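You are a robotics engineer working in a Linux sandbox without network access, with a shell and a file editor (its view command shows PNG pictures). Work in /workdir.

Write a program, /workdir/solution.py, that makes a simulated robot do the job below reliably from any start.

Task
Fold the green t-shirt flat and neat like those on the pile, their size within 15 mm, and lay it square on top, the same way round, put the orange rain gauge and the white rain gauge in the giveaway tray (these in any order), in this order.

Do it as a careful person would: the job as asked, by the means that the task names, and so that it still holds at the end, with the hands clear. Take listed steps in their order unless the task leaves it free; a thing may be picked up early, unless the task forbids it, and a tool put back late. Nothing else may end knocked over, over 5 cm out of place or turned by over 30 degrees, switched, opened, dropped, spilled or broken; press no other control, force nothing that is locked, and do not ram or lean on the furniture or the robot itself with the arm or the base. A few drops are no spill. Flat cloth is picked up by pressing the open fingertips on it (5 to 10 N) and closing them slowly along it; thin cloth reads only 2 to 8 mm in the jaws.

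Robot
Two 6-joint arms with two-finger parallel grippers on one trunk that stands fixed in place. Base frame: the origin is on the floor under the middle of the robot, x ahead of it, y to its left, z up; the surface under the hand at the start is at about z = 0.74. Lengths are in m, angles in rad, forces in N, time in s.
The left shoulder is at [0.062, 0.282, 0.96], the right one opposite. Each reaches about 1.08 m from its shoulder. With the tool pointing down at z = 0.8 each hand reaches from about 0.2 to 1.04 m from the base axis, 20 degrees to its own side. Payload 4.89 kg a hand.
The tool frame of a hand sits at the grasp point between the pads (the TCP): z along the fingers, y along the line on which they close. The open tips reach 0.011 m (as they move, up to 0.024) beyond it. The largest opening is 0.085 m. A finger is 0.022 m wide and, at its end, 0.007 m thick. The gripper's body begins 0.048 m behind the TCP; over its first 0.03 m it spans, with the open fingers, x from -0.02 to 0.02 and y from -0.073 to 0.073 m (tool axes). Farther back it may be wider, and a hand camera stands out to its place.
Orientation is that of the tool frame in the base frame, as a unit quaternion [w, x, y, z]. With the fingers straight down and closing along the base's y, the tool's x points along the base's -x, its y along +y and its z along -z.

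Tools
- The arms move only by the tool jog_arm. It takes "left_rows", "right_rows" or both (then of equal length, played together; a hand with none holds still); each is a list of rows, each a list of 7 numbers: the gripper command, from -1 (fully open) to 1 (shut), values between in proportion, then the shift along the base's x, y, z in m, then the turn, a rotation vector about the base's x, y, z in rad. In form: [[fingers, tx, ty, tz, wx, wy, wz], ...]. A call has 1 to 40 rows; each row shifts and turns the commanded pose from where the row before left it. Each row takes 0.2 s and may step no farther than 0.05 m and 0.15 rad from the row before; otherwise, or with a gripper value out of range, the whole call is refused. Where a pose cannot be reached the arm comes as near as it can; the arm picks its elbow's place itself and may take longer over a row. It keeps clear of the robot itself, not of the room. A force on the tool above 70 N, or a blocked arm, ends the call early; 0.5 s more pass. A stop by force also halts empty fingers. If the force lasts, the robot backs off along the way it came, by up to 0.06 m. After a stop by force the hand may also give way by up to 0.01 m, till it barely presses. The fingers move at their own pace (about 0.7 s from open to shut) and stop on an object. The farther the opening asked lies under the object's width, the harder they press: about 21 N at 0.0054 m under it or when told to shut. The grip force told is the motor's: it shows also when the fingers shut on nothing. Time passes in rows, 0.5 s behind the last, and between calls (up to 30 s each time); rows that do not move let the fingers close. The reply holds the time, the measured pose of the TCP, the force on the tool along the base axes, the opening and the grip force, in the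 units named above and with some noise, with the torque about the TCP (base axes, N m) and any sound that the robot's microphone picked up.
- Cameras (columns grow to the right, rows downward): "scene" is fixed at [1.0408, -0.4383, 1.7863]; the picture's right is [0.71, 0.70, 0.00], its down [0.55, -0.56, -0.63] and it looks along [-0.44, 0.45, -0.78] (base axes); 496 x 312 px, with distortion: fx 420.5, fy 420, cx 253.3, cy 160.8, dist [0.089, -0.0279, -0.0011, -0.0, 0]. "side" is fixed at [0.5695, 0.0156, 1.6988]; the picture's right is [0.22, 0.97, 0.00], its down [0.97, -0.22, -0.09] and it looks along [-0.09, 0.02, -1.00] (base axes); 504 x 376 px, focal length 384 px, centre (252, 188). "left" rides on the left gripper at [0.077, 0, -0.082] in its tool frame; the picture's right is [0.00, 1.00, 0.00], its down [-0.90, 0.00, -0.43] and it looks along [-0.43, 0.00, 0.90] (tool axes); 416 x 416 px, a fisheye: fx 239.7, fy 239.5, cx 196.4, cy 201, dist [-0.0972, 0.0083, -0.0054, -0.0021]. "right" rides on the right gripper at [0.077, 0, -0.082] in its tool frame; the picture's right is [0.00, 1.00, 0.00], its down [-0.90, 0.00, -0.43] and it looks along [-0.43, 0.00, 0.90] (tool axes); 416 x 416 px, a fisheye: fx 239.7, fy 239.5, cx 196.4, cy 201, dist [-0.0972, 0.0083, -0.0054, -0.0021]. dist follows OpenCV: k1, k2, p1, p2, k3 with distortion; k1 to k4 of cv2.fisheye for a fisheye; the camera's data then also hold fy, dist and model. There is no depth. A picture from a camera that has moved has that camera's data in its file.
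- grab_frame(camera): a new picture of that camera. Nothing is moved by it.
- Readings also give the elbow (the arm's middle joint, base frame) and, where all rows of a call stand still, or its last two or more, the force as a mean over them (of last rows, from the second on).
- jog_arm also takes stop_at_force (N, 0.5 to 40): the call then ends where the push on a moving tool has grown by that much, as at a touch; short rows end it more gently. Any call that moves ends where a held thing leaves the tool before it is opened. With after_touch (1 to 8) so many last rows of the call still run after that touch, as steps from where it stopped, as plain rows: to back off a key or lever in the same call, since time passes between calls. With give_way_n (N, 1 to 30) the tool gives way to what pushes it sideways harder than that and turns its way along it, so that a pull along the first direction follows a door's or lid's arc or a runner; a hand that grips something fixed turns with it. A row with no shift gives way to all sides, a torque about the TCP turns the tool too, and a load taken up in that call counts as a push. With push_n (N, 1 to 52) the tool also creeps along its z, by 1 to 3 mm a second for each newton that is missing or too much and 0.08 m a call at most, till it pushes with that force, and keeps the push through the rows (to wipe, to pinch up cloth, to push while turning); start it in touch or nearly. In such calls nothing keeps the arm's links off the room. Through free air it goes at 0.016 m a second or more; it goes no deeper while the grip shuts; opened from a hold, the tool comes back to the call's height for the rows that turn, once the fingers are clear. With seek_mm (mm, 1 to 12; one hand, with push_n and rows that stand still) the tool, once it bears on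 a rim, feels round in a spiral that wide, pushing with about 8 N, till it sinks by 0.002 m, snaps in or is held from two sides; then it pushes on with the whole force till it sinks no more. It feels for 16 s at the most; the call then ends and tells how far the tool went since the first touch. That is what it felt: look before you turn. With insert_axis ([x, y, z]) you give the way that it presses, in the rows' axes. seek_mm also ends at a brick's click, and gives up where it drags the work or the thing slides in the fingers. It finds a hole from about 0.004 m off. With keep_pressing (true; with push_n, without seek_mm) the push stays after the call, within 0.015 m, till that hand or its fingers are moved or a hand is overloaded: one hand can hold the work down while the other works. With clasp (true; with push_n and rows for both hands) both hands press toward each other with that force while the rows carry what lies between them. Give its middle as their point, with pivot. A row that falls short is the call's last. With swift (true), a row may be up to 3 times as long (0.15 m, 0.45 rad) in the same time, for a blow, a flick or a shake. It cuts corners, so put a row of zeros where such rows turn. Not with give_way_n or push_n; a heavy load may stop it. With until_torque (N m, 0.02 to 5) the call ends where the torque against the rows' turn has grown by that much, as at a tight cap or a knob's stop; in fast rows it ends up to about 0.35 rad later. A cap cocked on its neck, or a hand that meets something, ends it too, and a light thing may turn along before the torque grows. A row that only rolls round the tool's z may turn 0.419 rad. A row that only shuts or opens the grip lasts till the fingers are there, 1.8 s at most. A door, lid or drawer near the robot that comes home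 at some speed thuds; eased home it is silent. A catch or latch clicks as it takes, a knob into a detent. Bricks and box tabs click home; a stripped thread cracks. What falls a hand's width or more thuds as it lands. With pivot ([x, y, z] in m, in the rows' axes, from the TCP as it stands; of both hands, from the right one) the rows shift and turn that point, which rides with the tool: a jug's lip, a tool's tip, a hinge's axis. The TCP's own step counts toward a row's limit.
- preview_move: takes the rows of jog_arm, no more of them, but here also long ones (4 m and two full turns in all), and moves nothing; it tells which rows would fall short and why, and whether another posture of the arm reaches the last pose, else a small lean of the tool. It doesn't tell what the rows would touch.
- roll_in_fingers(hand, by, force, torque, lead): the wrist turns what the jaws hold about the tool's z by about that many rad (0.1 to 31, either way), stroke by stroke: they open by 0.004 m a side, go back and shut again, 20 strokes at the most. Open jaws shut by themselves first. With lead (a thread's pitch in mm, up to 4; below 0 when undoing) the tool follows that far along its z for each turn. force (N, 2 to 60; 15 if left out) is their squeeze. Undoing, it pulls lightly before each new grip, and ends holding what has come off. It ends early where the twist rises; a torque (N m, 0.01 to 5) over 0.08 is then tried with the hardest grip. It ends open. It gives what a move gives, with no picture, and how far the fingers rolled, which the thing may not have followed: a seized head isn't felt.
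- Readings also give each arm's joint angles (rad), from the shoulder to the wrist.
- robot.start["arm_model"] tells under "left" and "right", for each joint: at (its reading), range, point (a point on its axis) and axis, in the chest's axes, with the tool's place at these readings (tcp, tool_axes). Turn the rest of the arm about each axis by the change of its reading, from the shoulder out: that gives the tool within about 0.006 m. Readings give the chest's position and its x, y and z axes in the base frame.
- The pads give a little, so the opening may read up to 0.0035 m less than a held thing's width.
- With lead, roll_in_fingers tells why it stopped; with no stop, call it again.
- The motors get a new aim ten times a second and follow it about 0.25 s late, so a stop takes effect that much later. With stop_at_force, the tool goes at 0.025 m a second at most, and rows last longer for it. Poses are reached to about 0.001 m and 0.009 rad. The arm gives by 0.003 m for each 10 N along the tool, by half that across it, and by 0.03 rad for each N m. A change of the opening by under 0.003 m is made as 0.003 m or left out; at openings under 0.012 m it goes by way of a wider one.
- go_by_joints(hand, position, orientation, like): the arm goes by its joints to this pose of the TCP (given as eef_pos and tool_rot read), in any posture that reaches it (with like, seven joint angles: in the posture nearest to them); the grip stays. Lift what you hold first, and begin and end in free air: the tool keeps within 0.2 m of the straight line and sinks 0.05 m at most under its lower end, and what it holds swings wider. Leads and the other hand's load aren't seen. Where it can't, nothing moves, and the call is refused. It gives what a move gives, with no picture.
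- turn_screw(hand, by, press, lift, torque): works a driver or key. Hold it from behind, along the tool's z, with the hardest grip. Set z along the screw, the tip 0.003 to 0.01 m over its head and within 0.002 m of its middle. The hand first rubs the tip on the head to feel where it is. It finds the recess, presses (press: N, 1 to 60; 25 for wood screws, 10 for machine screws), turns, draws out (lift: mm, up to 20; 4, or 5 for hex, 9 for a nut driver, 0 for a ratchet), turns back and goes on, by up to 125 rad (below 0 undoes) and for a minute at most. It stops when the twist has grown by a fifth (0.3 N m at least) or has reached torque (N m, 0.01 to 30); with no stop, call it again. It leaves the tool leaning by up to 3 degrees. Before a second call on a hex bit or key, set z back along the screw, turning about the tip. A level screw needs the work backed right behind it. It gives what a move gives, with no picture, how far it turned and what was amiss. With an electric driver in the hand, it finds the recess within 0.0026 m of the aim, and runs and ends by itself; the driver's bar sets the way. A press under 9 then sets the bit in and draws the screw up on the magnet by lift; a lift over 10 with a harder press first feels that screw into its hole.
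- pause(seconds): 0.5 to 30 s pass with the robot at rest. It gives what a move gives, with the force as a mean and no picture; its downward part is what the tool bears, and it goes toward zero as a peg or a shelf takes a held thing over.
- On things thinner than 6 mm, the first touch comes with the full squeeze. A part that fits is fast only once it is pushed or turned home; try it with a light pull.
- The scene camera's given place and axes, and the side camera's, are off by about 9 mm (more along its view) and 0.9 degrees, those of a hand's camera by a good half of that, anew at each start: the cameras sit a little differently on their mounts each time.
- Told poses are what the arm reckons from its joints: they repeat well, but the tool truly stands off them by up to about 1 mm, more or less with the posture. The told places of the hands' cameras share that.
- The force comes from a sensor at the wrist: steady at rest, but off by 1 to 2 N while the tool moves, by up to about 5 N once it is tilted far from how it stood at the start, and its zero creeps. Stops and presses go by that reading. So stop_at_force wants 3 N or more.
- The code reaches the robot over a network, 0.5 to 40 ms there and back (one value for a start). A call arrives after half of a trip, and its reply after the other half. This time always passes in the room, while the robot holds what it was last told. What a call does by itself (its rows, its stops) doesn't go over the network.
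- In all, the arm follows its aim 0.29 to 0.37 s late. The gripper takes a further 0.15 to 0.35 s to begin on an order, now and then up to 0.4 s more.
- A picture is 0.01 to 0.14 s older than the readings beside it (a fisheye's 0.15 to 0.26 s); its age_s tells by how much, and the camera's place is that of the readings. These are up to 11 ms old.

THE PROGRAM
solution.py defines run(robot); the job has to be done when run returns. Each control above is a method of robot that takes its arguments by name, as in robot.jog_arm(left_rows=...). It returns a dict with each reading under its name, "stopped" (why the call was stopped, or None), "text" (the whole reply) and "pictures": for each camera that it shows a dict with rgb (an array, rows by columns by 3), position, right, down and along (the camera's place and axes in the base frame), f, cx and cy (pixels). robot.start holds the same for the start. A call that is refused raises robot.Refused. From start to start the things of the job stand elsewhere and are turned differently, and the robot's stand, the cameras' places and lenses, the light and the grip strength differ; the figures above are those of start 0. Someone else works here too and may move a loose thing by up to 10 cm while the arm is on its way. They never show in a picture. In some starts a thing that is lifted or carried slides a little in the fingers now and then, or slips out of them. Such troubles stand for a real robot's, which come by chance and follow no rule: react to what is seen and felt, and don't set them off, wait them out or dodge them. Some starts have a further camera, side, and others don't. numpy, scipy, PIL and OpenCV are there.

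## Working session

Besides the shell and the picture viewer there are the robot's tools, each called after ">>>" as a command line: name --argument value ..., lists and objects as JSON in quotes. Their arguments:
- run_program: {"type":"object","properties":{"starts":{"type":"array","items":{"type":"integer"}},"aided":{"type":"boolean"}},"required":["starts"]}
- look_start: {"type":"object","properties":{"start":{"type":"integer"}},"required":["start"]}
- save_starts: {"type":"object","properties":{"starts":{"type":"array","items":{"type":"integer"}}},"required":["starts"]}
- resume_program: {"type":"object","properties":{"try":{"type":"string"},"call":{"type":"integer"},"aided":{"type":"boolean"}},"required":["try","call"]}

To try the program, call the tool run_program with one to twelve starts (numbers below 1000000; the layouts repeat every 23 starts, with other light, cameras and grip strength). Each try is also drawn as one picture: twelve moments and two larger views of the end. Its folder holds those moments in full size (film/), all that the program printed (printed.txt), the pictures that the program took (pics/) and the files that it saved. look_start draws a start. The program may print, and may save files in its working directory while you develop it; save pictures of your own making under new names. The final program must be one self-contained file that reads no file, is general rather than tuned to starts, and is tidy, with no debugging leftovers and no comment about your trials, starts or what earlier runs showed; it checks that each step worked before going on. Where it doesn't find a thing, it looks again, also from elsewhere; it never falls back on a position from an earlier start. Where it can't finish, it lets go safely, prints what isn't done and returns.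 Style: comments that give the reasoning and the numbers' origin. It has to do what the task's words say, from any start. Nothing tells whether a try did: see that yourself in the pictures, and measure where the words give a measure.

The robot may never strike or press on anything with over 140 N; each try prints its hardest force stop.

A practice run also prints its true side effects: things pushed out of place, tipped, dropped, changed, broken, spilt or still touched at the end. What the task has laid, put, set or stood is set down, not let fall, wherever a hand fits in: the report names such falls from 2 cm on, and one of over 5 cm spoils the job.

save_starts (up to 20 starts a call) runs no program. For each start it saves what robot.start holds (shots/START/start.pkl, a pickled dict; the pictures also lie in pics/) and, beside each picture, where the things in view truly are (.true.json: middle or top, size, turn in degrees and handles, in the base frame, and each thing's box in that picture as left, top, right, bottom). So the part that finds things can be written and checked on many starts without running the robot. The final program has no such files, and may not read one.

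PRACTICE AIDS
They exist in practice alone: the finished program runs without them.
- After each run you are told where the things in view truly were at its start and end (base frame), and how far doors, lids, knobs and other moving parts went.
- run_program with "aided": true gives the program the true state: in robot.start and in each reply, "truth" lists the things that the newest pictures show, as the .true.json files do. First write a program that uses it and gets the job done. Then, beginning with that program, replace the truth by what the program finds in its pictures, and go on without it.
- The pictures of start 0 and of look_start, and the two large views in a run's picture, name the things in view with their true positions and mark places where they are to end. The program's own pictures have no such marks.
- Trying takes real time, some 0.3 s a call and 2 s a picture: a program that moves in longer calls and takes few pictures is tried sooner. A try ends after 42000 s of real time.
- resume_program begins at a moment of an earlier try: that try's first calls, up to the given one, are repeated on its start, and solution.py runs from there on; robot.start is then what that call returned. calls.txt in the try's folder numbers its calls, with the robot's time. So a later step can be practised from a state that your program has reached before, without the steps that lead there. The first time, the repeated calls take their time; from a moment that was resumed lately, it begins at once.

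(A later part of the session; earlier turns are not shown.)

```bash
cd /workdir && cat src/f_shirt.py
```

```text
# ---------------------------------------------------------------------------------------------------------
# The shirt

FOLD = -0.234  # the fold across the middle comes out 5 mm below the pinches, at half the shirt's length


def laying_steps(hold, half, pile, pile_way):
    """The carry to the pile and the Z that is laid on it. Hung from its left fold line, the halved shirt is drawn
    across the pile to the right, which lays down the right sleeve and side; going back lays the body over them,
    and the left sleeve and side trail beneath the hands. Moves are taut, so the hands' path sets both edges."""
    fold, way, length = half
    # A little stretch keeps the held line from sagging.
    span = hold.line + 0.008 * direction(hold.line)
    own, left = span / way, 1j * pile_way
    middle = pile + pile_way * (((hold.middle - fold) / way).real - length / 2 + 0.003)

    def over(across, height, slope, tilt=0.0, lean=0.0):
        # One pinch is a little farther out on the cloth, so it has to be farther along the cloth's slope too.
        line = pile_way * complex(own.real, own.imag * np.cos(slope))
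        # While the cloth hangs free its folded end is held lower (tilt), or that edge would curl up.
        return hold.at(middle + across * left - tilt * height * pile_way, line * np.cos(tilt) * turned(tilt),
                       PILE_TOP + height, abs(span) * np.sin(tilt) - own.imag * np.sin(slope), -lean * left)
    lifted = hold.middle - 0.2j * way, span, PILE_TOP + 0.39
    beside = middle + 0.2 * left - 0.05 * pile_way, own * pile_way, lifted[2]
    carry = [hold.at(hold.middle - 0.03j * way, span, TABLE + 0.08), hold.at(*lifted, 0.03),
             *hold.swung(lifted, beside, 0.04), over(0.197, 0.32, 1.57, 0.2)]
    there = [over(0.077, 0.26, 1.7, 0.2), over(-0.003, 0.2, 1.9, 0.1), over(-0.063, 0.17, 2), over(-0.187, 0.185, 2)]
    back = [over(-0.11, 0.14, 1.57), over(-0.05, 0.085, 0.9, lean=0.3), over(0.04, 0.047, 0.3, lean=0.55),
            over(0.09, 0.022, 0, lean=0.55)]
    return carry, there, back


class Shirt:
    def __init__(self, arms, table, pile):
        self.arms, self.table, self.pile = arms, table, pile
        # The middle of the work: within both arms' reach, between the pile and the things set aside.
        self.spot = complex(min(table.near + 0.25, 0.84), np.clip(0, pile.middle.imag + 0.47, table.left - 0.48))
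        self.grid = Grid(complex(table.near - 0.08, self.spot.imag - 0.6), complex(table.near + 0.68, self.spot.imag + 0.48),
                         0.0015)
        self.seen = None

    # Looking

    def shape(self, cam):
        view = colours(cam, self.grid.points, TABLE + 0.004)
        found = blobs(cloth_mask(view) & ~self.pile.hides(cam, self.grid.points), 0.01 / self.grid.step ** 2)
        if not found:
            raise Setback("the shirt is not to be seen")
        return Shape(self.grid, view, found[0])

    def look(self, point=None):
        """The shirt in the right hand's picture; if it is not well inside that, it is looked at from over it."""
        places = self.table.lookouts("right", self.spot if point is None else point)
        for _ in range(len(places)):
            point = places.pop(0)
            cam = self.arms.view("right", point, 1.13, left=self.table.rest("left"))
            try:
                self.seen = self.shape(cam)
            except Setback:
                continue
            if abs(self.seen.middle + 0.02 - point) < 0.07:
                return self.seen
            places.insert(0, self.seen.middle + 0.02)
        raise Setback("the shirt is not to be seen")

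    # Holding

    def pinch(self, poses, opening=0.045):
        """Press the tips on the cloth (the arm's give makes that about 8 N) and close them along it."""
        if poses is None:
            raise Setback("there is no way to reach the cloth there")
        for deeper in (0, 0.002):
            def above(dz):
                return {h: shifted(p, dz=dz - deeper) for h, p in poses.items()}
            self.arms.travel(above(0.08), above(0.018), {**above(0), "time": 0.4}, {h + "_grip": 0 for h in poses},
                             **{h + "_grip": opening for h in poses})
            if all(self.arms.width(h) > PLY for h in poses):
                self.arms.holding.update(poses)
                return poses
            self.release(poses)
        raise Setback("the fingers found no cloth")

    def tip_pinch(self, hand, tip, inward, surface=TABLE, turn=0.0):
        return plan_pinch({hand: (tip + 0.017 * inward, 1j * inward)}, surface, turn,
                          standing=self.arms.pose(HANDS[hand == "left"]))

    def release(self, hands=HANDS, opening=0.038):
        """Open, and draw the fingers back along themselves, which leaves the pinched fold where it lies."""
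        self.arms.holding.difference_update(hands)
        drawn = {h: advanced(self.arms.pose(h), -0.035) for h in hands}
        back, up = ({h: leaned(h, cx(p), p[2] + dz, p[3], cx(p[4:])) for h, p in drawn.items()} for dz in (0, 0.05))
        self.arms.move({h + "_grip": opening for h in hands}, {**back, "speed": 0.175}, {**up, "speed": 0.4}, swift=True)

    def put_down(self, depth=0.56):
        """After a setback the free hands stand aside, and cloth that is still held, hanging that deep, is trailed
        down on the table. Its lowest point, which is a free corner, then lies to the left."""
        arms = self.arms
        holders = [h for h in HANDS if h in arms.holding and arms.width(h) > PLY][-1:]
        arms.holding.clear()
        free = [h for h in HANDS if h not in holders]
        arms.play({h + "_grip": 0.05 for h in free})
        for hand in free + holders:
            p = arms.pose(hand)
            arms.play({hand: shifted(p, 0.03 * direction(self.spot - cx(p)), 0.07)})
        # One arm may be in the other's way, so the first has a second turn.
        for hand in free[1:] + free:
            arms.play({hand: self.table.rest(hand)}, speed=0.5, swift=True)
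        for hand in holders:
            end = complex(self.spot.real - 0.04, max(self.spot.imag - 0.15, self.pile.middle.imag + 0.2))
            start = complex(end.real, min(end.imag + 0.3, self.table.left - 0.25))
            arms.play(*[{hand: nearly_over(hand, start, z)} for z in (1.3, TABLE + depth)], STILL,
                      {hand: leaned(hand, end, TABLE + 0.04)}, speed=0.3, swift=True)
            self.release([hand])

    def hang(self, hold, middle, line, z, way, tilt=0.0, first=0.1):
        """Lift the cloth to hang there, or as little farther that way as the arms need to reach; returns where."""
        middle = hold.nearest(way, middle, line, z, tilt)
        raised = (hold.middle + 0.2 * (middle - hold.middle), hold.line * turned(0.1 * turn_between(hold.line, line)),
                  TABLE + first)
        self.arms.move(hold.at(*raised), *hold.swung(raised, (middle, line, z), tilt), {"time": 0.2}, speed=0.3, swift=True)
        return middle

    def drag_down(self, hold, start, goal, line, depth, tilt=0.0, turn=0.0, lean=0.0):
        """Lower hanging cloth at 45 degrees or flatter, so that it lies down taut behind the hands. Fingers that
        lean back lay the pinched fold down flat."""
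        way, last = direction(goal - start), line * turned(turn)
        goal = hold.nearest(-way, goal, last, TABLE + 0.012, lean=-lean * way)
        self.arms.move(hold.at(start, line, TABLE + min(depth, abs(goal - start) + abs(last - line) / 2 - 0.02), tilt),
                       hold.at(goal - 0.07 * way, last, TABLE + 0.052, lean=-lean * way),
                       {**hold.at(goal, last, TABLE + 0.012, lean=-lean * way), "speed": 0.12})

    # Spreading

    def free_tip(self, shirt, attempt):
        """The tip to hang the shirt from. The sleeve to the left of the print is best: the shirt then lands face up."""
        mark = shirt.lettering()
        sleeves = shirt.sleeve_tip([1 if shirt.shows_print else -1]), shirt.sleeve_tip()
        outer = shirt.line[shirt.line.imag > shirt.middle.imag] - shirt.middle
        tips = ([shirt.tip(1j * mark[1])] if mark else []) + [sleeve[1:] for sleeve in sleeves if sleeve[0] < 0.007]
        tips += [shirt.tip(direction(outer[np.argmax(np.abs(outer))])), shirt.tip(1), shirt.tip(-1j), shirt.tip(-1)]
        tips = [tip for tip in tips if tip[0].real > self.table.near + 0.01 and any(self.tip_pinch(h, *tip) for h in HANDS)]
        if not tips:
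            raise Setback("no part of the shirt is within reach")
        return tips[attempt % len(tips)]

    def lay_by_diagonal(self, tip, inward):
        """Hung from one corner, the shirt's lowest point is the opposite one. Laid down by these two, it shows a third.
        The left hand keeps its corner. Returns the shirt as it then lies."""
        arms, spot = self.arms, self.spot
        if self.tip_pinch("right", tip, inward) is None:
            arms.travel({"right": self.table.rest("right")})
            self.pinch(self.tip_pinch("left", tip, inward))
            self.put_down()
            tip, inward = self.look().tip(-1j)
        self.pinch(self.tip_pinch("right", tip, inward))

        def right(y, z):
            return {"right": nearly_over("right", spot - 0.02 + 1j * y, z)}
        # The diagonal is 0.55 long: the shirt hangs clear, and is then trailed down with its tail toward the left hand.
        arms.move({"right": arms.raised("right", 0.08)}, {**right(0.1, 1.36), "speed": 0.4}, {"time": 0.6},
                  right(0, 1.25), right(-0.26, 1.165),
                  {**right(-0.4, 0.98), "left": leaned("left", spot + 0.03 + 0.08j, TABLE, beyond=0.36)},
                  STILL, speed=0.3, swift=True)
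        tip, inward = self.shape(arms.picture("left")).tip(1j)
        if tip.imag < spot.imag - 0.14:
            raise Setback("the shirt hung short, so it was not held by a corner")
        self.pinch(self.tip_pinch("left", tip, inward))
        hold = Hold({h: pose(cx(arms.pose(h)), TABLE) for h in HANDS})
        start = self.hang(hold, spot - 0.15 - 0.05j, 0.42j, 1.117, -1)
        arms.move(STILL, hold.at(start, 0.42j, 1.057), {**hold.at(start + 0.33, 0.42j, TABLE + 0.027), "speed": 0.25})
        self.release(["right"])
        # The left hand leans out of the view.
        p = arms.pose("left")
        arms.move({"left": leaned("left", cx(p), p[2], 0, -0.4j)}, swift=True)
        return self.shape(arms.view("right", spot - 0.05 - 0.1j, 1.17))

    def shake_out(self, tip, inward):
        """Held by a sleeve and the hem's corner on the same side, the shirt falls open. It is laid by one diagonal
        after another till that sleeve lies free beside the left hand with the print up."""
        arms, spot = self.arms, self.spot
        for _ in range(4):
            shirt = self.lay_by_diagonal(tip, inward)
            misfit, tip, inward = shirt.sleeve_tip()
            if misfit < 0.012 and shirt.shows_print and tip.imag > spot.imag - 0.05:
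                break
            if misfit > 0.008:
                tip, inward = shirt.tip(-1)
            self.release(["left"])
            arms.travel({"left": self.table.rest("left")})
        else:
            raise Setback("no free sleeve shows beside the hem")
        hem = arms.pose("left")
        sleeve = self.pinch(self.tip_pinch("right", tip, inward, turn=turn_between(cx(hem) - tip, 1j)))
        hold = Hold({"left": hem, **sleeve}, corners=True)
        span, z, tilt = 0.335, TABLE + 0.507, 0.04
        start = self.hang(hold, spot + 0.33 - 0.01j, 0.28j, z, -1, tilt)
        if arms.touches(hold.at(start, 1j * span, z, tilt)):
            span = abs(cx(arms.pose("left") - arms.pose("right"))) - 0.025
        # The line from the sleeve's tip to the hem's corner slants by 0.28 against the side seam.
        goal = complex(max(start.real - 0.55, self.table.near - 0.01), spot.imag + 0.04)
        self.drag_down(hold, start, goal, 1j * span, 0.497, tilt, -0.28)
        self.release()

    def hem_pinch(self, shirt):
        """Poses at both corners of an open shirt's straight hem, or None. Which hand takes which corner decides
        the face that comes up. The open shirt covers 0.17 square metres, a doubled one under 0.125."""
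        misfit, origin, way = shirt.match(HEM_PIECE)
        left, right = (shirt.tip(way * (1j * side - 1), origin + way * mirrored(HEM_CORNER, side))[0]
                       + way * (0.022 - 0.02j * side) for side in ((1, -1) if shirt.shows_print else (-1, 1)))
        if misfit > 0.0105 or shirt.area < 0.125 or min(left.real, right.real) < self.table.near + 0.01:
            return None
        return plan_pinch({"left": (left, way), "right": (right, way)}, turn=turn_between(left - right, 1j))

    def lay_by_hem(self, poses):
        """Hung from its hem the shirt sheds every fold. It is drawn toward the robot, on a far table till the hem
        hangs over the edge."""
        hold = Hold(self.pinch(poses), corners=True)
        line = 1j * min(abs(hold.line) + 0.005, 0.32)
        start = self.hang(hold, self.spot + 0.32, line, TABLE + 0.5, -1)
        self.drag_down(hold, start, start - min(0.52, start.real - self.table.near + 0.09), line, 0.455)
        self.release()

    # Folding

    def middle_pinch(self, shirt):
        """Poses for the fold across the middle; None unless the shirt lies face up at its full width there.
        Each pinch is measured from the lettering and, where that shows, from the armpit on its side."""
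        mark = shirt.lettering()
        if mark is None:
            return None
        middle, way = mark
        targets = {}
        for hand in HANDS:
            out = SIDE[hand] * 1j * way
            armpit = shirt.notch(middle + HALF_CHEST * out)
            off = 0 if armpit is None else ((armpit - middle) / way).real
            point = middle + way * (FOLD - LETTERING + off / 2)
            half = shirt.reach(point, out)
            if abs(off) > 0.02 or abs(half - HALF_CHEST + 0.004) > 0.022 or shirt.reach(point, -way) < 0.1:
                return None
            targets[hand] = point + out * (half - 0.02), way
        # On a far table the pinches move inward to stay on the table and within reach.
        for inset in (0, 0.015, 0.03):
            moved = {h: (point - SIDE[h] * 1j * way * inset, way) for h, (point, _) in targets.items()}
            poses = plan_pinch(moved, turn=turn_between(1j * way, 1))
            if poses and min(point.real for point, _ in moved.values()) > self.table.near + 0.012:
                return poses
        return None

    def fold_half(self, poses):
        """Pinched at both ends of a line and lifted, cloth hangs folded along it, and the fold is straight
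        because it is taut. Drawn toward the hem's side, the lower half ends underneath; a slide of 0.12 beyond
        the hanging length pulls it flat."""
        hold = Hold(self.pinch(poses, 0.04))
        span, near = abs(hold.line), self.table.near
        # On a far table the fold lies farther left, for the left arm's reach and to leave room for the pile;
        # on a near one the right hand has to stay clear of the left shoulder.
        x = np.clip(near + 0.24, 0.51, 0.82)
        fold = complex(x, min(self.spot.imag + 0.12 + 1.5 * max(near - 0.43, 0), 0.31 * x, self.table.left - 0.26))
        start = self.hang(hold, fold - 0.35j, span, TABLE + 0.28, 1j, first=0.2)
        self.drag_down(hold, start, fold, span, 0.23, lean=0.5)
        self.release(opening=0.03)

    def halved(self, shirt):
        """Middle of the fold, way to the collar and length of a shirt that is well folded in half, else None."""
        mark = shirt.lettering()
        if mark is None:
            return None
        fold, out, bow = shirt.edge(mark[0], -mark[1], 0.11)
        # The collar's points make the length, or the hem where it shows beyond the sloping shoulders.
        length = max(shirt.reach(fold + 1j * out * across, -out) for across in (-0.1, -0.058, 0.058, 0.1))
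        if abs(fold - mark[0]) > 0.06 or bow > 0.01 or abs(np.angle(-out / mark[1])) > 0.07:
            return None
        return (fold, -out, length) if abs(length - PILE_SIZE.real) < 0.013 else None

    def halve(self):
        """Look, do the step that fits what is seen, and look again, till the shirt lies folded in half."""
        since_shake, stuck, before = [], 0, None
        for _ in range(14):
            shirt = self.look(None if before else self.seen.middle + 0.02)
            if self.halved(shirt):
                return
            # A step that has left the shirt as it was is not tried in the same way again.
            same = before is not None and abs(shirt.middle - before.middle) < 0.01 and abs(shirt.area - before.area) < 0.002
            stuck, before = (stuck + 1) * same, shirt
            try:
                middle = since_shake.count("half") < 2 and self.middle_pinch(shirt)
                hem = not middle and since_shake.count("hem") < 2 and self.hem_pinch(shirt)
                if middle:
                    since_shake.append("half")
                    self.fold_half(middle)
                elif hem:
                    since_shake.append("hem")
                    self.lay_by_hem(hem)
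                else:
                    since_shake.clear()
                    self.shake_out(*self.free_tip(shirt, stuck))
            except Setback as setback:
                print("Once more:", setback)
                self.put_down()
        raise Setback("the shirt would not fold in half")

    def side_pinch(self, half):
        """Poses on the left fold line of the halved shirt, near the fold and on the shoulder."""
        fold, way, length = half
        # That line is half the pile's width from the middle; the loose shoulder gives 6 mm more into the pinch.
        points = [fold + way * (along + 0.5j * PILE_SIZE.imag) for along in (0.014 + 0.002j, length - 0.045 + 0.008j)]
        poses = plan_pinch({h: (point, 1j * way) for h, point in zip(HANDS, points)}, TABLE + 2 * PLY,
                           np.angle(1 / way), -0.35j)
        if poses is None:
            raise Setback("the halved shirt is out of reach")
        return poses

    def can_lay(self, poses, half, middle, way, clearance):
        steps = sum(laying_steps(Hold(poses), half, middle, way), [])
        return in_reach(*steps) and least_gap(steps, 2) > clearance

    def fetch_pile(self, poses, half):
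        """Push the pile to where both hands reach all over it: not far, and best along a plain arc."""
        pile, near, goals = self.pile, self.table.near, []
        start = pile.middle, pile.way
        for x, y, way in product(np.arange(max(near + 0.14, 0.46), near + 0.42, 0.02),
                                 np.arange(self.seen.line.imag.min() - 0.15, pile.middle.imag - 0.05, -0.02),
                                 turned(np.arange(-0.4, 0.15, 0.1))):
            chord, turn = complex(x, y) - pile.middle, np.angle(way / pile.way)
            drift = np.angle(chord / (1j * pile.way)) - turn / 2
            # The left hand has to get to the right of the pile's near end.
            stretch = abs(complex(x, y) - way * (0.11 + 0.2j) - cx(BASE["left"]))
            if stretch < 1.08 and abs(turn) < min(abs(chord) / 0.35 + 0.05, 0.8):
                strain = 3 * max(stretch - 1.02, 0) + 2 * max(x - 0.83, 0)
                goals.append((abs(chord) * (1 + 0.5 * abs(drift)) + 0.1 * abs(turn) + strain, complex(x, y), way))
        for _, *goal in sorted(goals, key=lambda goal: goal[0]):
            # The pile may end a good centimetre short of its goal.
            if (all(self.can_lay(poses, half, goal[0] - short, goal[1], CLEARANCE) for short in (0.02j, 0))
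                    and can_push(start, goal) and can_push(goal, pile.home or start)):
                pile.push_to(goal)
                return
        raise Setback("there is no place at which both hands reach the pile")

    def lay_on_pile(self):
        self.pile.locate()
        for _ in range(4):
            half = self.halved(self.seen)
            if half is None:
                raise Setback("the halved shirt was disturbed")
            poses = self.side_pinch(half)
            if self.can_lay(poses, half, self.pile.middle, self.pile.way, CLEARANCE - 0.005):
                break
            self.fetch_pile(poses, half)
            self.look(self.seen.middle + 0.02)
        else:
            raise Setback("the pile does not come within reach")
        # Only a wide pinch gathers the lower half as well as the upper one, so that both hang equally taut.
        carry, there, back = laying_steps(Hold(self.pinch(poses, 0.054)), half, self.pile.middle, self.pile.way)
        self.arms.move(*carry, STILL, speed=0.3, swift=True)
        self.arms.move(*there, speed=0.2)
        self.arms.move(*back[:-1], {**back[-1], "speed": 0.09}, speed=0.15)
        self.release(opening=0.03)
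        self.arms.travel({"left": self.table.rest("left")})

    def pat_down(self):
        """The folds at the sides and the sleeves stand up as loose rolls till open fingertips have pressed them."""
        arms, pile = self.arms, self.pile
        for spot in pile.middle + pile.way * np.array([0.03 - 0.088j, -0.06 - 0.088j, -0.06 + 0.088j, 0.04 + 0.06j, 0.03]):
            def over(height):
                return {"right": leaned("right", spot, PILE_TOP + height, np.angle(1j * pile.way), beyond=OPEN_TIPS)}
            arms.travel(over(0.09), over(0.045), right_grip=0.06)
            arms.play(over(0.005), stop_at_force=18)
            arms.move(over(0.09))

    def flaw(self):
        """What is amiss with the shirt on the pile, or None; the pile is from now on known by the shirt's drop."""
        pile, z = self.pile, PILE_TOP + 0.02
        grid = around(pile.middle, 0.24, 0.001)
        view = colours(pile.picture(), grid.points, z)
        stack = Shape(grid, view, blobs(cloth_mask(view), 1)[0])
        drop = min(drops(grid, view), key=lambda drop: abs(drop[0] - pile.middle), default=None)
        if drop is None:
            return "its print is covered"
        pile.mark = (drop[0] - pile.middle) / pile.way, drop[1] / pile.way, z
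        mark = stack.lettering()
        if mark is None:
            return "it is creased"
        if abs(np.angle(mark[1] / pile.way)) > 0.12 or abs(pile.mark[0] + 0.026) > 0.02:
            return "it does not lie square"
        if not inside(stack.line, pile.middle, pile.way, PILE_SIZE + 0.03 + 0.03j).all():
            return "it sticks out"
        return None

    def take_off_pile(self):
        """Whatever of the shirt is on the pile goes back on the table."""
        pile, overhang = self.pile, None
        with suppress(Setback):
            overhang = self.tip_pinch("right", *self.shape(pile.picture()).tip(1j))
        try:
            # Taken by its right side, the folded shirt lets its left sleeve hang free.
            self.pinch(overhang or self.tip_pinch("right", pile.middle - (0.02 + 0.07j) * pile.way, pile.way,
                                                  PILE_TOP + 3 * PLY))
        except Setback as setback:
            print("Once more:", setback)
        self.put_down(0.56 if overhang else 0.38)
        pile.mark = PILE_MARK

    def fold_onto_pile(self):
        """Returns what is still amiss after the last attempt, or None."""
        for attempts_left in (2, 1, 0):
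            self.halve()
            try:
                self.lay_on_pile()
                self.pat_down()
                flaw = self.flaw()
            except Setback as setback:
                flaw = str(setback)
                self.put_down()
            if flaw is None or not attempts_left and self.pile.mark is not PILE_MARK:
                return flaw
            print("Once more:", flaw)
            self.take_off_pile()
            self.pile.push_home()
        raise Setback("the shirt is not folded on the pile")
```

```bash
cd /workdir && cat src/d_things.py
```

```text
# ---------------------------------------------------------------------------------------------------------
# The table

class Table:
    """The table's near edge and left end, and the part of it on which the shirt is worked."""

    def __init__(self, arms):
        self.arms = arms
        cams = self.overview(0.48, 1.25)
        # The table is brighter than the floor. The robot's own beam makes such an edge too, but nearer.
        xs = np.arange(0.14, 0.8, 0.003)
        jumps = sum(brightness_steps(cam, 1j * np.linspace(-0.5, 0.3, 81), 1, xs) for cam in cams)
        self.near = xs[(jumps == ndimage.maximum_filter1d(jumps, 9)) & (jumps > 0.5 * jumps.max())].max()
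        self.cams = self.overview(self.near + 0.33, 1.2)
        ys, line = np.arange(0.3, 1.0, 0.003), self.near + np.linspace(0.03, 0.5, 48)
        jumps_left = sum(np.abs(brightness_steps(cam, line, 1j, ys)) for cam in (cams[0], self.cams[0]))
        self.left = ys[np.argmax(jumps_left)]
        if min(jumps.max(), jumps_left.max()) < 0.03:
            raise Setback("the table's edges are not to be seen")
        self.far = self.near + 0.55  # boxes stand behind this
        # Things are set aside from this corner on; nearer than 0.29 they would be under the left arm's base.
        self.corner = complex(max(self.near, 0.29), self.left)

    def overview(self, x, z):
        self.arms.travel({h: leaned(h, complex(x, y), z) for h, y in zip(HANDS, (0.25, -0.45))}, STILL)
        return [self.arms.picture(h) for h in HANDS]

    def grid(self, right, left, step):
        return Grid(complex(self.near - 0.05, right), complex(self.far, left), step)

    def lookouts(self, hand, last):
        """Places to look from: where the thing was last seen, then others across that hand's side of the table."""
        ys = self.left - np.array([0.35, 0.6, 0.1]) if hand == "left" else (-0.55, -0.3, -0.8, -0.05)
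        return [last] * (last is not None) + [complex(self.near + dx, y) for y in ys for dx in (0.2, 0.38)]

    def rest(self, hand):
        """Where a hand waits, out of the other one's way and view."""
        y = max(self.left - 0.15, 0.42) if hand == "left" else -0.45
        return pose(complex(np.clip(self.near + 0.2, 0.5, 0.75), y), 1.04)


# ---------------------------------------------------------------------------------------------------------
# The gauges and the tray: the left hand's work

GAUGE_GRIP = TABLE + 0.08
# Places for a foot in the tray, from its middle: two that are clear of the walls and of each other, and the corners.
SLOTS = np.array([0.037, -0.037, 0.046 + 0.03j, 0.046 - 0.03j, -0.046 + 0.03j, -0.046 - 0.03j])


class Giveaways:
    def __init__(self, arms, table, cloth):
        self.arms, self.table, self.cloth = arms, table, cloth
        self.area = table.grid(table.left - 0.8, table.left + 0.03, 0.004)
        self.places = {colour: find_gauge(table.cams[0], colour, self.area.points) for colour in GAUGES}
        self.tray, self.home, self.load = find_tray(table.cams[0], self.area), None, {}

    def locate_gauge(self, colour):
        """Whatever is sighted from afar is confirmed from close by, or from the side if something stands before it."""
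        for lookout in self.table.lookouts("left", self.places[colour]):
            place = lookout
            # From a little in front of the gauge its foot shows under the mouth.
            for offset in (-0.05, -0.05, 0.03 - 0.11j):
                seen = find_gauge(self.arms.view("left", place + offset, 1.0), colour, self.area.points)
                if seen and abs(seen - place) < 0.03:
                    self.places[colour] = seen
                    return seen
                place = seen or place
                if place == lookout:
                    break
        raise Setback(f"the {colour} gauge is not to be seen standing")

    def locate_tray(self):
        for lookout in self.table.lookouts("left", self.tray and self.tray[0]):
            for _ in range(2):
                # Only from right above is the tray's outline that of its rim.
                cam = self.arms.view("left", lookout + 0.06, 1.02)
                tray = find_tray(cam, around(lookout, 0.3, 0.002))
                if tray is None:
                    break
                if abs(tray[0] - lookout) < 0.04:
                    self.tray, self.load = tray, tray_load(cam, *tray)
                    self.places.update({colour: points.mean() for colour, points in self.load.items()})
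                    return tray
                lookout = tray[0]
        raise Setback("the tray is not to be seen")

    def calibrate(self):
        for colour in GAUGES * 2:
            def find(cam, near):
                return find_gauge(cam, colour, around(near, 0.03, 0.003).points)
            if self.arms.calibrate("left", self.locate_gauge(colour), TABLE + FOOT_TOP, find):
                return
        raise Setback("the left camera could not be aligned")

    def others(self, moved):
        return [place for colour, place in self.places.items() if colour != moved and place]

    def obstacles(self, moved):
        """Points on everything but the thing that is moved; a gauge counts wide enough to keep the fingers off it."""
        points = [self.cloth] + [place + 0.035 * np.r_[0, turned(np.arange(0, 6.2, 0.4))] for place in self.others(moved)]
        if moved != "tray":
            points.append(self.area.points[inside(self.area.points, *self.tray, TRAY_SIZE)])
        return cKDTree(vec(np.concatenate(points)))

    def route(self, start, goals, obstacles, clearance):
        """The best way along the table to one of the goals, with one bend: (bend, goal)."""
        bends = self.area.points[::8, ::8].ravel()
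        bends = bends[(bends.real > self.table.near + 0.05) & (bends.real < self.table.far - clearance)
                      & (bends.imag < self.table.left - 0.05) & (np.abs(bends - cx(BASE["left"])) < 0.92)]
        shares, best = np.linspace(0, 1, 25)[:, None], []
        for goal in goals:
            via = np.append(bends, (start + goal) / 2)
            points = np.vstack([start + shares * (via - start), via + shares * (goal - via)])
            crowding = np.maximum(clearance - obstacles.query(vec(points))[0], 0)
            costs = np.abs(via - start) + np.abs(goal - via) + 100 * crowding.max(0) + 10 * crowding.sum(0)
            best.append((costs.min(), via[np.argmin(costs)], goal))
        return min(best, key=lambda route: route[0])[1:]

    def hand_room(self, p, moved):
        """The room between the hand in that pose and the gauges that stay."""
        tubes = [[*xyz(place, GAUGE_GRIP), 0.022] for place in self.others(moved)]
        return gap(limbs("left", p), np.array(tubes)) if tubes else 1.0

    def gauge_grip(self, colour, path, long_way):
        """Yaws at each point of a path, and the lean, with which the hand can carry a gauge along it. The lean is
        about the closing line and stays the same, so the pads lie along the tube and the gauge stays upright.
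        In the tray the fingers close across it, since the other gauge is beside them along it."""
        options = []
        for first in np.arange(-1.6, 1.7, 0.4):
            for last in [first, 0] if long_way is None else [np.angle(long_way), np.angle(-long_way)]:
                yaws = np.linspace(first, last, len(path))
                for lean in (0, 0.15, 0.3, 0.45):
                    poses = [pose(point, GAUGE_GRIP, yaw, lean * turned(yaw)) for point, yaw in zip(path, yaws)]
                    if all(reachable("left", shifted(p, dz=dz)) for p in poses for dz in (0, 0.07)):
                        across = min((abs(place - path[0] - side * 0.04j * turned(first))
                                      for place in self.others(colour) for side in (1, -1)), default=1)
                        options.append((abs(first) + abs(last) + 5 * lean + 100 * max(0.065 - across, 0), poses))
                        break
        if not options:
            raise Setback(f"the {colour} gauge is out of reach")
        return min(options, key=lambda option: option[0])[1]

    def carry_gauge(self, colour, goals, slot=None):
        """Carry a gauge just above the table, where a slip does no harm, to one of the goals; from there it is
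        lifted over the tray's wall if it has a slot to go to."""
        arms, place = self.arms, self.locate_gauge(colour)
        for _ in range(4):
            path = [place, *self.route(place, goals, self.obstacles(colour), 0.036)] + [slot] * (slot is not None)
            poses = self.gauge_grip(colour, path, slot and self.tray[1])
            over = shifted(poses[0], dz=0.07)
            arms.travel({"left": leaned("left", place, 0.96, over[3], cx(over[4:]))}, {"left": over}, STILL, left_grip=0.075)
            # A last look from close by, in case the gauge was moved meanwhile.
            seen = find_gauge(arms.picture("left"), colour, around(place, 0.15, 0.004).points) or self.locate_gauge(colour)
            place, moved = seen, abs(seen - place) > 0.005
            self.places[colour] = place
            if not moved:
                break
        if moved or arms.touches({"left": shifted(poses[0], place - path[0])}):
            raise Setback(f"the fingers did not get round the {colour} gauge")
        arms.move({"left_grip": 0})
        if not 0.03 < arms.width("left") < 0.05:
            raise Setback(f"the fingers missed the {colour} gauge")
        arms.holding.add("left")
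        low = [{"left": shifted(p, dz=0.008)} for p in poses[:3]]
        high = [{"left": shifted(p, dz=TRAY_RIM - TABLE + 0.011)} for p in poses]
        self.places[colour] = None
        arms.move(*low, *(high[2:] if slot else ()), speed=0.2)
        arms.touches({"left": shifted(poses[-1], dz=-0.002)})
        if arms.pose("left")[2] > GAUGE_GRIP + 0.032:
            arms.move(*high[::-1], speed=0.2)
            raise Setback(f"the {colour} gauge came down on the tray's wall")
        self.let_go()
        self.places[colour] = path[-1]

    def let_go(self):
        """Set down what is still held, open, and go up."""
        arms = self.arms
        if "left" in arms.holding and arms.width("left") > 0.03 and arms.pose("left")[2] > GAUGE_GRIP + 0.005:
            arms.touches({"left": shifted(arms.pose("left"), dz=GAUGE_GRIP - 0.002 - arms.pose("left")[2])})
        arms.holding.clear()
        arms.play({"left_grip": min(arms.width("left") + 0.033, MAX_OPENING)})
        arms.play({"left": arms.raised("left", max(0.95 - arms.pose("left")[2], 0))})

    def until(self, done, step, failure):
        """Repeat a step until a look shows that it is done."""
        for tries_left in range(7, -1, -1):
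            try:
                if done():
                    return
                if tries_left:
                    step()
            except Setback as setback:
                print("Once more:", setback)
                self.let_go()
        raise Setback(failure)

    def slide_tray(self, goal, goal_way):
        """Pinch a wall and slide the tray. Its home is where it is first taken from."""
        arms, (middle, way) = self.arms, self.tray
        turn = np.angle((goal_way / way) ** 2) / 2
        path = [middle, *self.route(middle, [goal], self.obstacles("tray"), 0.1)]
        options = []
        for wall in (TRAY_SIZE.real / 2 - 0.002) * np.array([1, -1, 0.81j, -0.81j]):
            for yaw in (np.angle(1j * wall * way), np.angle(-1j * wall * way)):
                poses = [pose(point + wall * way * turned(k * turn), TRAY_RIM - 0.002, yaw + k * turn)
                         for point, k in zip(path, (0, 1, 1))]
                if all(reachable("left", shifted(p, dz=dz)) for p in poses for dz in (0, 0.08)):
                    # Pulled by its leading wall, the tray follows without twisting in the fingers.
                    room = min(self.hand_room(p, "tray") for p in poses)
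                    options.append((0.2 * abs(yaw) - direction(wall * way / (goal - middle)).real
                                    + 100 * max(0.025 - room, 0), poses))
        if not options:
            raise Setback("the tray is out of reach")
        poses = min(options, key=lambda option: option[0])[1]
        arms.travel({"left": leaned("left", cx(poses[0]), 0.95, poses[0][3])}, {"left": shifted(poses[0], dz=0.04)},
                    left_grip=0.035)
        if arms.touches({"left": poses[0]}):
            raise Setback("the fingers did not get round the tray's wall")
        arms.holding.add("left")
        arms.move({"left_grip": 0})
        self.home = self.home or self.tray
        arms.move(*[{"left": shifted(p, dz=0.001)} for p in poses[1:]], {"left": poses[2]}, speed=0.2)
        self.tray = goal, goal_way
        self.let_go()

    def tray_at(self, goal, goal_way):
        middle, way = self.locate_tray()
        return abs(middle - goal) < 0.015 and abs(np.angle((way / goal_way) ** 2)) < 0.3

    def set_aside(self):
        """Gauges and tray go to the table's left end, the tray in the near corner."""
        self.calibrate()
        self.locate_tray()
        spots = self.table.corner - 0.045j + np.array([0.23, 0.305, 0.38])
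        for colour in sorted(GAUGES, key=lambda colour: -self.locate_gauge(colour).imag):
            def free():
                return [s for s in spots if self.obstacles(colour).query(vec(s))[0] > 0.03][:1]
            self.until(lambda: np.abs(self.locate_gauge(colour) - spots).min() < 0.02,
                       lambda: self.carry_gauge(colour, free()), f"the {colour} gauge could not be set aside")
        goal = self.table.corner + 0.085 - 0.065j, 1j ** round(np.angle(self.tray[1]) / (np.pi / 2))
        self.until(lambda: self.tray_at(*goal), lambda: self.slide_tray(*goal), "the tray could not be set aside")
        self.cloth = self.cloth[:0]

    def restore_tray(self):
        if self.home:
            for colour in GAUGES:
                with suppress(Setback):
                    self.locate_gauge(colour)
            self.until(lambda: self.tray_at(*self.home), lambda: self.slide_tray(*self.home),
                       "the tray is not back in its place")

    def put_in_tray(self, colour):
        """Into a free slot; of two, into the one that the other gauge will not have to pass."""
        middle, way = self.tray

        def worth(slot):
            room = min((np.abs(points - middle - way * slot).min() for points in self.load.values()), default=1)
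            return min(room, 0.03), not slot.imag, sum(abs(middle + way * slot - place) for place in self.others(colour))
        slot = max(SLOTS, key=worth)
        # Before the tray's wall, with 14 mm to spare for the foot.
        gates = middle + way * np.array([slot.real + 0.103j, slot.real - 0.103j, 0.118 * np.sign(slot.real)])
        self.carry_gauge(colour, gates[gates.real > self.table.near + 0.03], middle + way * slot)

    def fill_tray(self):
        """Each look into the tray tells what is still missing; after a setback the other gauge has its turn."""
        turns = cycle(GAUGES)

        def full():
            self.locate_tray()
            return len(self.load) == len(GAUGES)
        self.until(full, lambda: self.put_in_tray(next(colour for colour in turns if colour not in self.load)),
                   "not both gauges are in the tray")
```

```bash
cd /workdir && cat src/e_pile.py src/g_run.py && cat dev/hook.py
```

```text
# ---------------------------------------------------------------------------------------------------------
# The pile: the right hand's work

PILE_SIZE, PILE_TOP = 0.244 + 0.215j, TABLE + 0.062
# The drop on the pile's top shirt: its place and way in the pile's own axes, and its height.
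PILE_MARK = -0.027 + 0.005j, turned(0.023), PILE_TOP - 0.007
# By the way of a push in the pile's own axes: the slant of the side that is pushed (the shirts taper toward their
# folded end), and how far the fingers may lean. A lean keeps the hand off the new shirt on top, but the thin edge
# on the right slips under a leaning fingertip.
PUSHES = {1: (0, [0.3]), -1: (0, [0.3]), 1j: (-0.06, [0.12]), -1j: (0.08, [0.45, 0.38, 0.3])}


def push_pose(point, way, face, opening, nearer):
    """Fingertips just above the table, against the pile's lowest shirt, so that the others ride on it; None if out
    of reach. Shut fingers may lean along the side too, and so reach farther."""
    slant, leans = PUSHES[face]
    way = way * turned(slant)
    yaw = outward("right", point) + wrap(np.angle(way) - outward("right", point))
    out = 1j * np.sign(((point - cx(BASE["right"])) / way).imag)
    for lean in leans if opening else leans[-1] + out * np.arange(0, 0.85, 0.05):
        tips = pose(point - nearer * out * way, TABLE + 0.0015 + 0.011 * abs(lean), yaw, lean * way)
        p = advanced(tips, -(OPEN_TIPS if opening else TIPS))
        if reachable("right", p, 0.2):
            return p
    return None


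def plan_push(start, goal, face):
    """A push from one (middle, way) of the pile toward another, in one of the pile's own four directions: the steps
    from above down to the pile, along an arc and back up, the opening, and where the pile then lies; or None."""
    middle, way = start
    error, turn = (goal[0] - middle) / way / face, np.angle(goal[1] / way)
    aside = np.angle(error) - turn / 2
    length = abs(error) if abs(aside) < 0.6 else min(error.real, (error / turned(turn)).real)
    if length < 0.01:
        return None
    # The fingers' friction takes the pile 0.15 rad sideways, and as they are 0.09 apart they steer it round a bend
    # of 0.3 m. A long way is gone by halves, which together can make an S.
    drift = np.clip(aside, -0.15, 0.15)
    if length > 0.17:
        length, turn = length / 2, turn / 2 + 2 * (aside - drift)
    turn, count = np.clip(turn, -length / 0.3, length / 0.3), int(np.ceil(length / 0.03))
    normals = way * face * turned(turn * np.arange(count + 1) / count)
    path = middle + np.r_[0, np.cumsum(normals[1:] + normals[:-1]) / 2 * turned(drift) * length / count]
    # The push passes the pile's middle at the bend's curvature times its squared radius of friction (0.1 m).
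    depth = (PILE_SIZE.imag if face.imag else PILE_SIZE.real) / 2 + 0.004
    contacts = path - normals * (depth + 1j * np.clip(0.01 * turn / length + depth * drift, -0.03, 0.03))
    # One point of contact does not steer, so shut fingers push only a little way between two looks.
    for opening, nearer, most in ((MAX_OPENING, 0, count), (MAX_OPENING, 0.025, count), (0, 0, min(count, 3))):
        def off(k, distance=0.0):
            return push_pose(contacts[k] - distance * normals[k], normals[k], face, opening, nearer)
        for last in range(most, 0, -1) if off(0, 0.028) is not None else ():
            poses = [off(0, 0.028), *map(off, range(last + 1)), off(last, 0.028)]
            if all(p is not None for p in poses):
                over = [leaned("right", cx(p), 0.93, p[3], cx(p[4:])) for p in (poses[0], poses[-1])]
                steps = [{"right": p} for p in (over[0], *poses, over[1])]
                if in_reach(*steps):
                    return steps, opening, (path[last], normals[last] / face)
    return None


def next_push(start, goal):
    error = (goal[0] - start[0]) / start[1]
    faces = sorted(PUSHES, key=lambda face: -(error / face).real) if abs(error) > 0.016 else []
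    return next(filter(None, (plan_push(start, goal, face) for face in faces)), None)


def can_push(start, goal):
    for _ in range(6):
        start = (next_push(start, goal) or [start])[-1]
    return abs(goal[0] - start[0]) < 0.017 and abs(np.angle(goal[1] / start[1])) < 0.1


class Pile:
    def __init__(self, arms, table):
        self.arms, self.table, self.mark, self.home = arms, table, PILE_MARK, None
        self.search(table.cams[1])

        def find(cam, near):
            return (find_drop(cam, near, self.mark[2]) or [None])[0]
        if not any(arms.calibrate("right", self.locate(), self.mark[2], find) for _ in range(3)):
            raise Setback("the right camera could not be aligned")
        self.locate()

    def search(self, cam):
        """The pile is the green rectangle of its size round a drop."""
        grid = self.table.grid(-1.1, 0.1, 0.002)
        for lookout in self.table.lookouts("right", None):
            view = colours(cam, grid.points, self.mark[2])
            cloth = ndimage.binary_fill_holes(green(view))
            for drop in sorted(drops(grid, view), key=lambda drop: drop[0].imag):
                self.place_by(drop)
                if cloth[inside(grid.points, self.middle, self.way, 0.9 * PILE_SIZE)].mean() > 0.85:
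                    return
            cam = self.arms.view("right", lookout, 1.2)
        raise Setback("the pile is not to be seen")

    def place_by(self, drop):
        self.way = drop[1] / self.mark[1]
        self.middle = drop[0] - self.way * self.mark[0]

    def picture(self):
        return self.arms.view("right", self.middle + 0.04, 1.06)

    def locate(self):
        """Find the pile from right above; returns the place of its drop."""
        for _ in range(3):
            cam, guess = self.picture(), self.middle + self.way * self.mark[0]
            drop = find_drop(cam, guess, self.mark[2])
            if drop is None:
                self.search(cam)
                continue
            self.place_by(drop)
            if abs(drop[0] - guess) < 0.04:
                return drop[0]
        raise Setback("the pile is not to be seen")

    def hides(self, cam, points):
        """Which points of the table lie behind the pile in a picture."""
        eye, height = cx(cam["position"]), cam["position"][2] - TABLE
        return np.any([inside(points + (eye - points) * rise / height, self.middle, self.way, PILE_SIZE + 0.04 + 0.04j)
                       for rise in (0, 0.03, 0.06)], 0)

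    def push_to(self, goal):
        """Push and look till the pile lies there. Its home is where it is first pushed from."""
        self.locate()
        self.home = self.home or (self.middle, self.way)
        for _ in range(10):
            push = next_push((self.middle, self.way), goal)
            if push is None:
                break
            steps, opening, end = push
            self.arms.travel(*steps[:2], right_grip=opening)
            self.arms.play({**steps[2], "speed": 0.08}, *steps[3:-2], speed=0.15)
            self.arms.move(*steps[-2:])
            self.middle, self.way = end
            self.locate()

    def push_home(self):
        if self.home:
            self.push_to(self.home)
            if abs(self.home[0] - self.middle) > 0.04 or abs(np.angle(self.home[1] / self.way)) > 0.45:
                raise Setback("the pile is not back in its place")
# ---------------------------------------------------------------------------------------------------------

def run(robot):
    arms, undone = Arms(robot), []

    def attempt(step):
        try:
            step()
            return True
        except (Setback, robot.Refused) as setback:
            undone.append(str(setback))
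            return False

    try:
        table = Table(arms)
        pile = Pile(arms, table)
        shirt = Shirt(arms, table, pile)
        heap = shirt.look(pile.middle + 0.35j)
        arms.travel({"right": table.rest("right")})
        giveaways = Giveaways(arms, table, heap.line)
    except (Setback, robot.Refused) as setback:
        print("Nothing is done:", setback)
        return

    def fold():
        flaw = shirt.fold_onto_pile()
        if flaw:
            undone.append("the shirt is on the pile, but " + flaw)

    folded = attempt(giveaways.set_aside) and attempt(fold)
    if arms.holding:
        attempt(shirt.put_down)
    attempt(pile.push_home)
    attempt(lambda: arms.travel({"right": table.rest("right")}))
    attempt(giveaways.restore_tray)
    if folded:
        attempt(giveaways.fill_tray)
    else:
        undone.append("the shirt is not on the pile, so the gauges were not put in the tray")
    attempt(lambda: arms.travel({h: table.rest(h) for h in HANDS}))
    print("Not done: " + "; ".join(undone) if undone else "The shirt is on the pile and both gauges are in the tray.")
"""Development wrapper: logs what the program does and sees, beside the truth."""
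import sys,os,pickle,traceback,time
import numpy as np, cv2
import prog as P
from prog import *
np.set_printoptions(precision=3,suppress=True,linewidth=220)
G=type('G',(),dict(truth=[],n=0,calls=0,arms=None,opt={},cam=None))
def start_no(): return int(os.getcwd().split('start')[-1].split('_')[0])
def thing(name):
    t=[t for t in G.truth if t['name']==name and 'centre' in t]
    return max(t,key=lambda t:t['centre'][2]) if t else None
def where():
    return '>'.join(f.name for f in traceback.extract_stack() if 'prog.py' in f.filename and f.name not in('run','attempt','fold','play','move','until','<lambda>','<genexpr>','fold_onto_pile'))
def save(tag,rgb):
    G.n+=1; cv2.imwrite('v%02d_%s.png'%(G.n,tag),np.clip(rgb,0,255).astype('u1')[:,:,::-1])
def c(z): return None if z is None else '%.3f%+.3fj'%(z.real,z.imag)
class Robot:
    def __init__(s,r): s.r=r; s.start=r.start; s.Refused=r.Refused; G.truth=r.start.get('truth',[])
    def jog_arm(s,**k):
        t=time.time(); r=s.r.jog_arm(**k); G.calls+=1
        print('  jog#%d t=%.1f'%(G.calls,r['clock']),where(),'L',np.array(r['left_eef_pos']),'%.4f'%r['left_grip_width'],'R',np.array(r['right_eef_pos']),'%.4f'%r['right_grip_width'],'F %.0f %.0f'%(np.linalg.norm(r['left_wrist_force']),np.linalg.norm(r['right_wrist_force'])),('STOP '+r['stopped'][:150]) if r['stopped'] else '', 'SOUND '+r['text'][r['text'].find('sound')-20:][:80].replace('\n',' ') if 'sound' in r['text'] else '')
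        if G.opt.get('snap') and where().endswith('lay_on_pile') and k.get('swift'):
            for cam in ('scene','side'):
                try: cv2.imwrite('hang%03d_%s.png'%(G.calls,cam),s.grab_frame(cam)['pictures'][cam]['rgb'][:,:,::-1])
                except s.Refused: pass
        return r
    def grab_frame(s,camera):
        r=s.r.grab_frame(camera=camera); G.calls+=1; G.truth=r.get('truth',[]); return r
def wrap_(cls,name):
    def deco(f):
        o=getattr(cls,name); setattr(cls,name,lambda s,*a,**k:f(o,s,*a,**k))
    return deco
def draw(s,t):
    v=np.clip(s.view,0,255).astype('u1').copy(); px=lambda z:tuple(int(k) for k in s.grid.index(z)[::-1])
    for z in s.line[::4]: v[px(z)[::-1]]=(255,255,0)
    m=s.lettering()
    if m: cv2.line(v,px(m[0]),px(m[0]+0.12*m[1]),(255,0,255),1)
    if t and 'own_corners' in t:
        for q,n in zip(t['own_corners']+[t['neck']],'ABDCN'): q=px(complex(*q[:2])); cv2.putText(v,n,q,0,0.45,(255,0,0),1); cv2.circle(v,q,2,(255,0,0),-1)
    return v,px
def shirt_truth(tag):
    t=thing('green t-shirt')
    if t: print('SHIRT',tag,'open',t.get('lies_open'),'own',t.get('own_corners'),'neck',t['neck'],'top',t['top_z'])
    return t
@wrap_(Arms,'picture')
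def _(o,a,h): G.arms=a; G.cam=o(a,h); return G.cam
@wrap_(Arms,'calibrate')
def _(o,a,h,*x): r=o(a,h,*x); print('CAL',h,c(r),a.mount[h]*1000); return r
@wrap_(Table,'__init__')
def _(o,t,a): o(t,a); G.table=t; print('TABLE',t.near,t.left)
@wrap_(Setback,'__init__')
def _(o,e,*a): print('SETBACK',a,where()); o(e,*a)
@wrap_(Giveaways,'locate_gauge')
def _(o,g,col):
    try: r=o(g,col)
    except Setback: pickle.dump((G.cam,G.truth),open('g%03d.pkl'%G.calls,'wb')); raise
    t=thing(col+' rain gauge'); print('GAUGE',col,c(r),'err',t and c(r-complex(*t['centre'][:2])),t and t['tilt']); return r
@wrap_(Giveaways,'locate_tray')
def _(o,g):
    r=o(g); t=thing('giveaway tray'); print('TRAY',{k:len(v)*4 for k,v in g.load.items()},c(r[0]),'%.2f'%np.angle(r[1]),'err',t and (c(r[0]-complex(*t['centre'][:2])),'%.3f'%(np.angle((r[1]/turned(np.radians(t['yaw'])))**2)/2))); return r
@wrap_(Pile,'locate')
def _(o,p):
    r=o(p); t=thing('folded green t-shirt'); print('PILE',c(p.middle),'%.3f'%np.angle(p.way),'err',t and (c(p.middle-complex(*t['centre'][:2])),'%.3f'%np.angle(p.way/turned(np.radians(t['yaw']+90)))),'home',p.home and (c(p.home[0]),'%.3f'%np.angle(p.home[1])),'lowest',[(c((complex(*q['centre'][:2])-complex(*t['centre'][:2]))/p.way),q['yaw']-t['yaw']) for q in G.truth if q['name']=='folded green t-shirt' and q.get('centre',[0,0,1])[2]<0.76]); return r
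@wrap_(Pile,'push_to')
def _(o,p,g): print('SLIDE to',c(g[0]),'%.2f'%np.angle(g[1])); o(p,g)
@wrap_(Shirt,'shape')
def _(o,sh,cam):
    tag=where().replace('>look','').split('>')[-1] or 'first'; t=shirt_truth(tag); G.shirt=sh
    try: s=o(sh,cam)
    except Setback: save('none',colours(cam,sh.grid.points,TABLE)); raise
    save(tag,draw(s,t)[0]); pickle.dump((cam,t,sh.grid,(sh.pile.middle,sh.pile.way)),open('c%02d_%s.pkl'%(G.n,tag),'wb')); return s
@wrap_(Shirt,'halved')
def _(o,sh,s):
    r=o(sh,s); m=s.lettering()
    if m:
        fold,out,bow=s.edge(m[0],-m[1],0.11)
        if abs(fold-m[0])<0.1: print('HALF ok' if r else 'HALF no','below %.3f bow %.4f skew %.3f'%(abs(fold-m[0]),bow,np.angle(-out/m[1])),np.array([s.reach(fold+1j*out*a,-out) for a in(-0.1,-0.058,0.058,0.1)]))
    return r
@wrap_(Shirt,'look')
def _(o,sh,*a):
    if G.arms.state['clock']>G.opt.get('clock',1e9): raise TimeoutError
    return o(sh,*a)
def oblique(a,mid,u,z=0.9,ks=(1,1j,-1j,-1)):
    V=[]; K=[]
    for k in ks:
        n=u*k; out=outward('right',mid); p=pose(mid-0.19*n,z,out+wrap(np.angle(n)-out),0.5*n)
        if reachable('right',p) and reachable('right',shifted(p,dz=0.1)):
            a.move({'right':a.raised('right',0.05)},{'right':shifted(p,dz=0.1)},{'right':p},STILL,speed=0.5,swift=True); K.append(a.picture('right')); V.append(K[-1]['rgb'][::-1,::-1][130:330,50:380])
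    if V: save('oblique',np.vstack(V)); pickle.dump((K,mid,u),open('o%02d.pkl'%G.n,'wb'))
    a.move({'right':a.raised('right',0.12)})
def result(pile,tag):
    t=thing('green t-shirt'); p=thing('folded green t-shirt'); g=around(pile.middle,0.19,0.001); v=colours(G.cam,g.points,0.822)
    m,u=(complex(*p['centre'][:2]),turned(np.radians(p['yaw']+90))) if p else (pile.middle,pile.way)
    s=Shape(g,v,blobs(cloth_mask(v),1)[0]); v,px=draw(s,t)
    for q in m+u*np.array([-.122-.1075j,.122-.1075j,.122+.1075j,-.122+.1075j]): cv2.circle(v,px(q),2,(0,0,255),-1)
    if t and 'corners' in t:
        K=(cx(np.array(t['corners']))-m)/u; print('RESULT',tag,'corners',np.round(K,3),'sides',np.round(np.abs(K-np.roll(K,1)),3),'own',np.round((cx(np.array(t['own_corners']+[t['neck']]))-m)/u,3),'top',t['top_z'],'pile seen',bool(p))
    L=(s.line-m)/u; k=s.lettering(); print('OUTLINE x %.3f %.3f y %.3f %.3f'%(L.real.min(),L.real.max(),L.imag.min(),L.imag.max()),'letters',k and (c((k[0]-m)/u),'%.3f'%np.angle(k[1]/u)),'mark',c(pile.mark[0]))
    save(tag,v); pickle.dump((G.cam,t,p,(pile.middle,pile.way)),open('c%02d_%s.pkl'%(G.n,tag),'wb'))
@wrap_(Shirt,'flaw')
def _(o,sh):
    r=o(sh); print('FLAW',r); result(sh.pile,'laid')
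    if G.opt.get('oblique',1): oblique(sh.arms,sh.pile.middle,sh.pile.way)
    return r if G.opt.get('retry') else None
@wrap_(Pile,'push_home')
def _(o,p):
    try: o(p)
    finally:
        if p.mark is not PILE_MARK: result(p,'home')
def go(robot,f=None,**opt):
    G.opt=opt; sys.stdout=open('log.txt','w',buffering=1)
    try: (f or run)(Robot(robot))
    except Exception: print('CRASH',traceback.format_exc())
```

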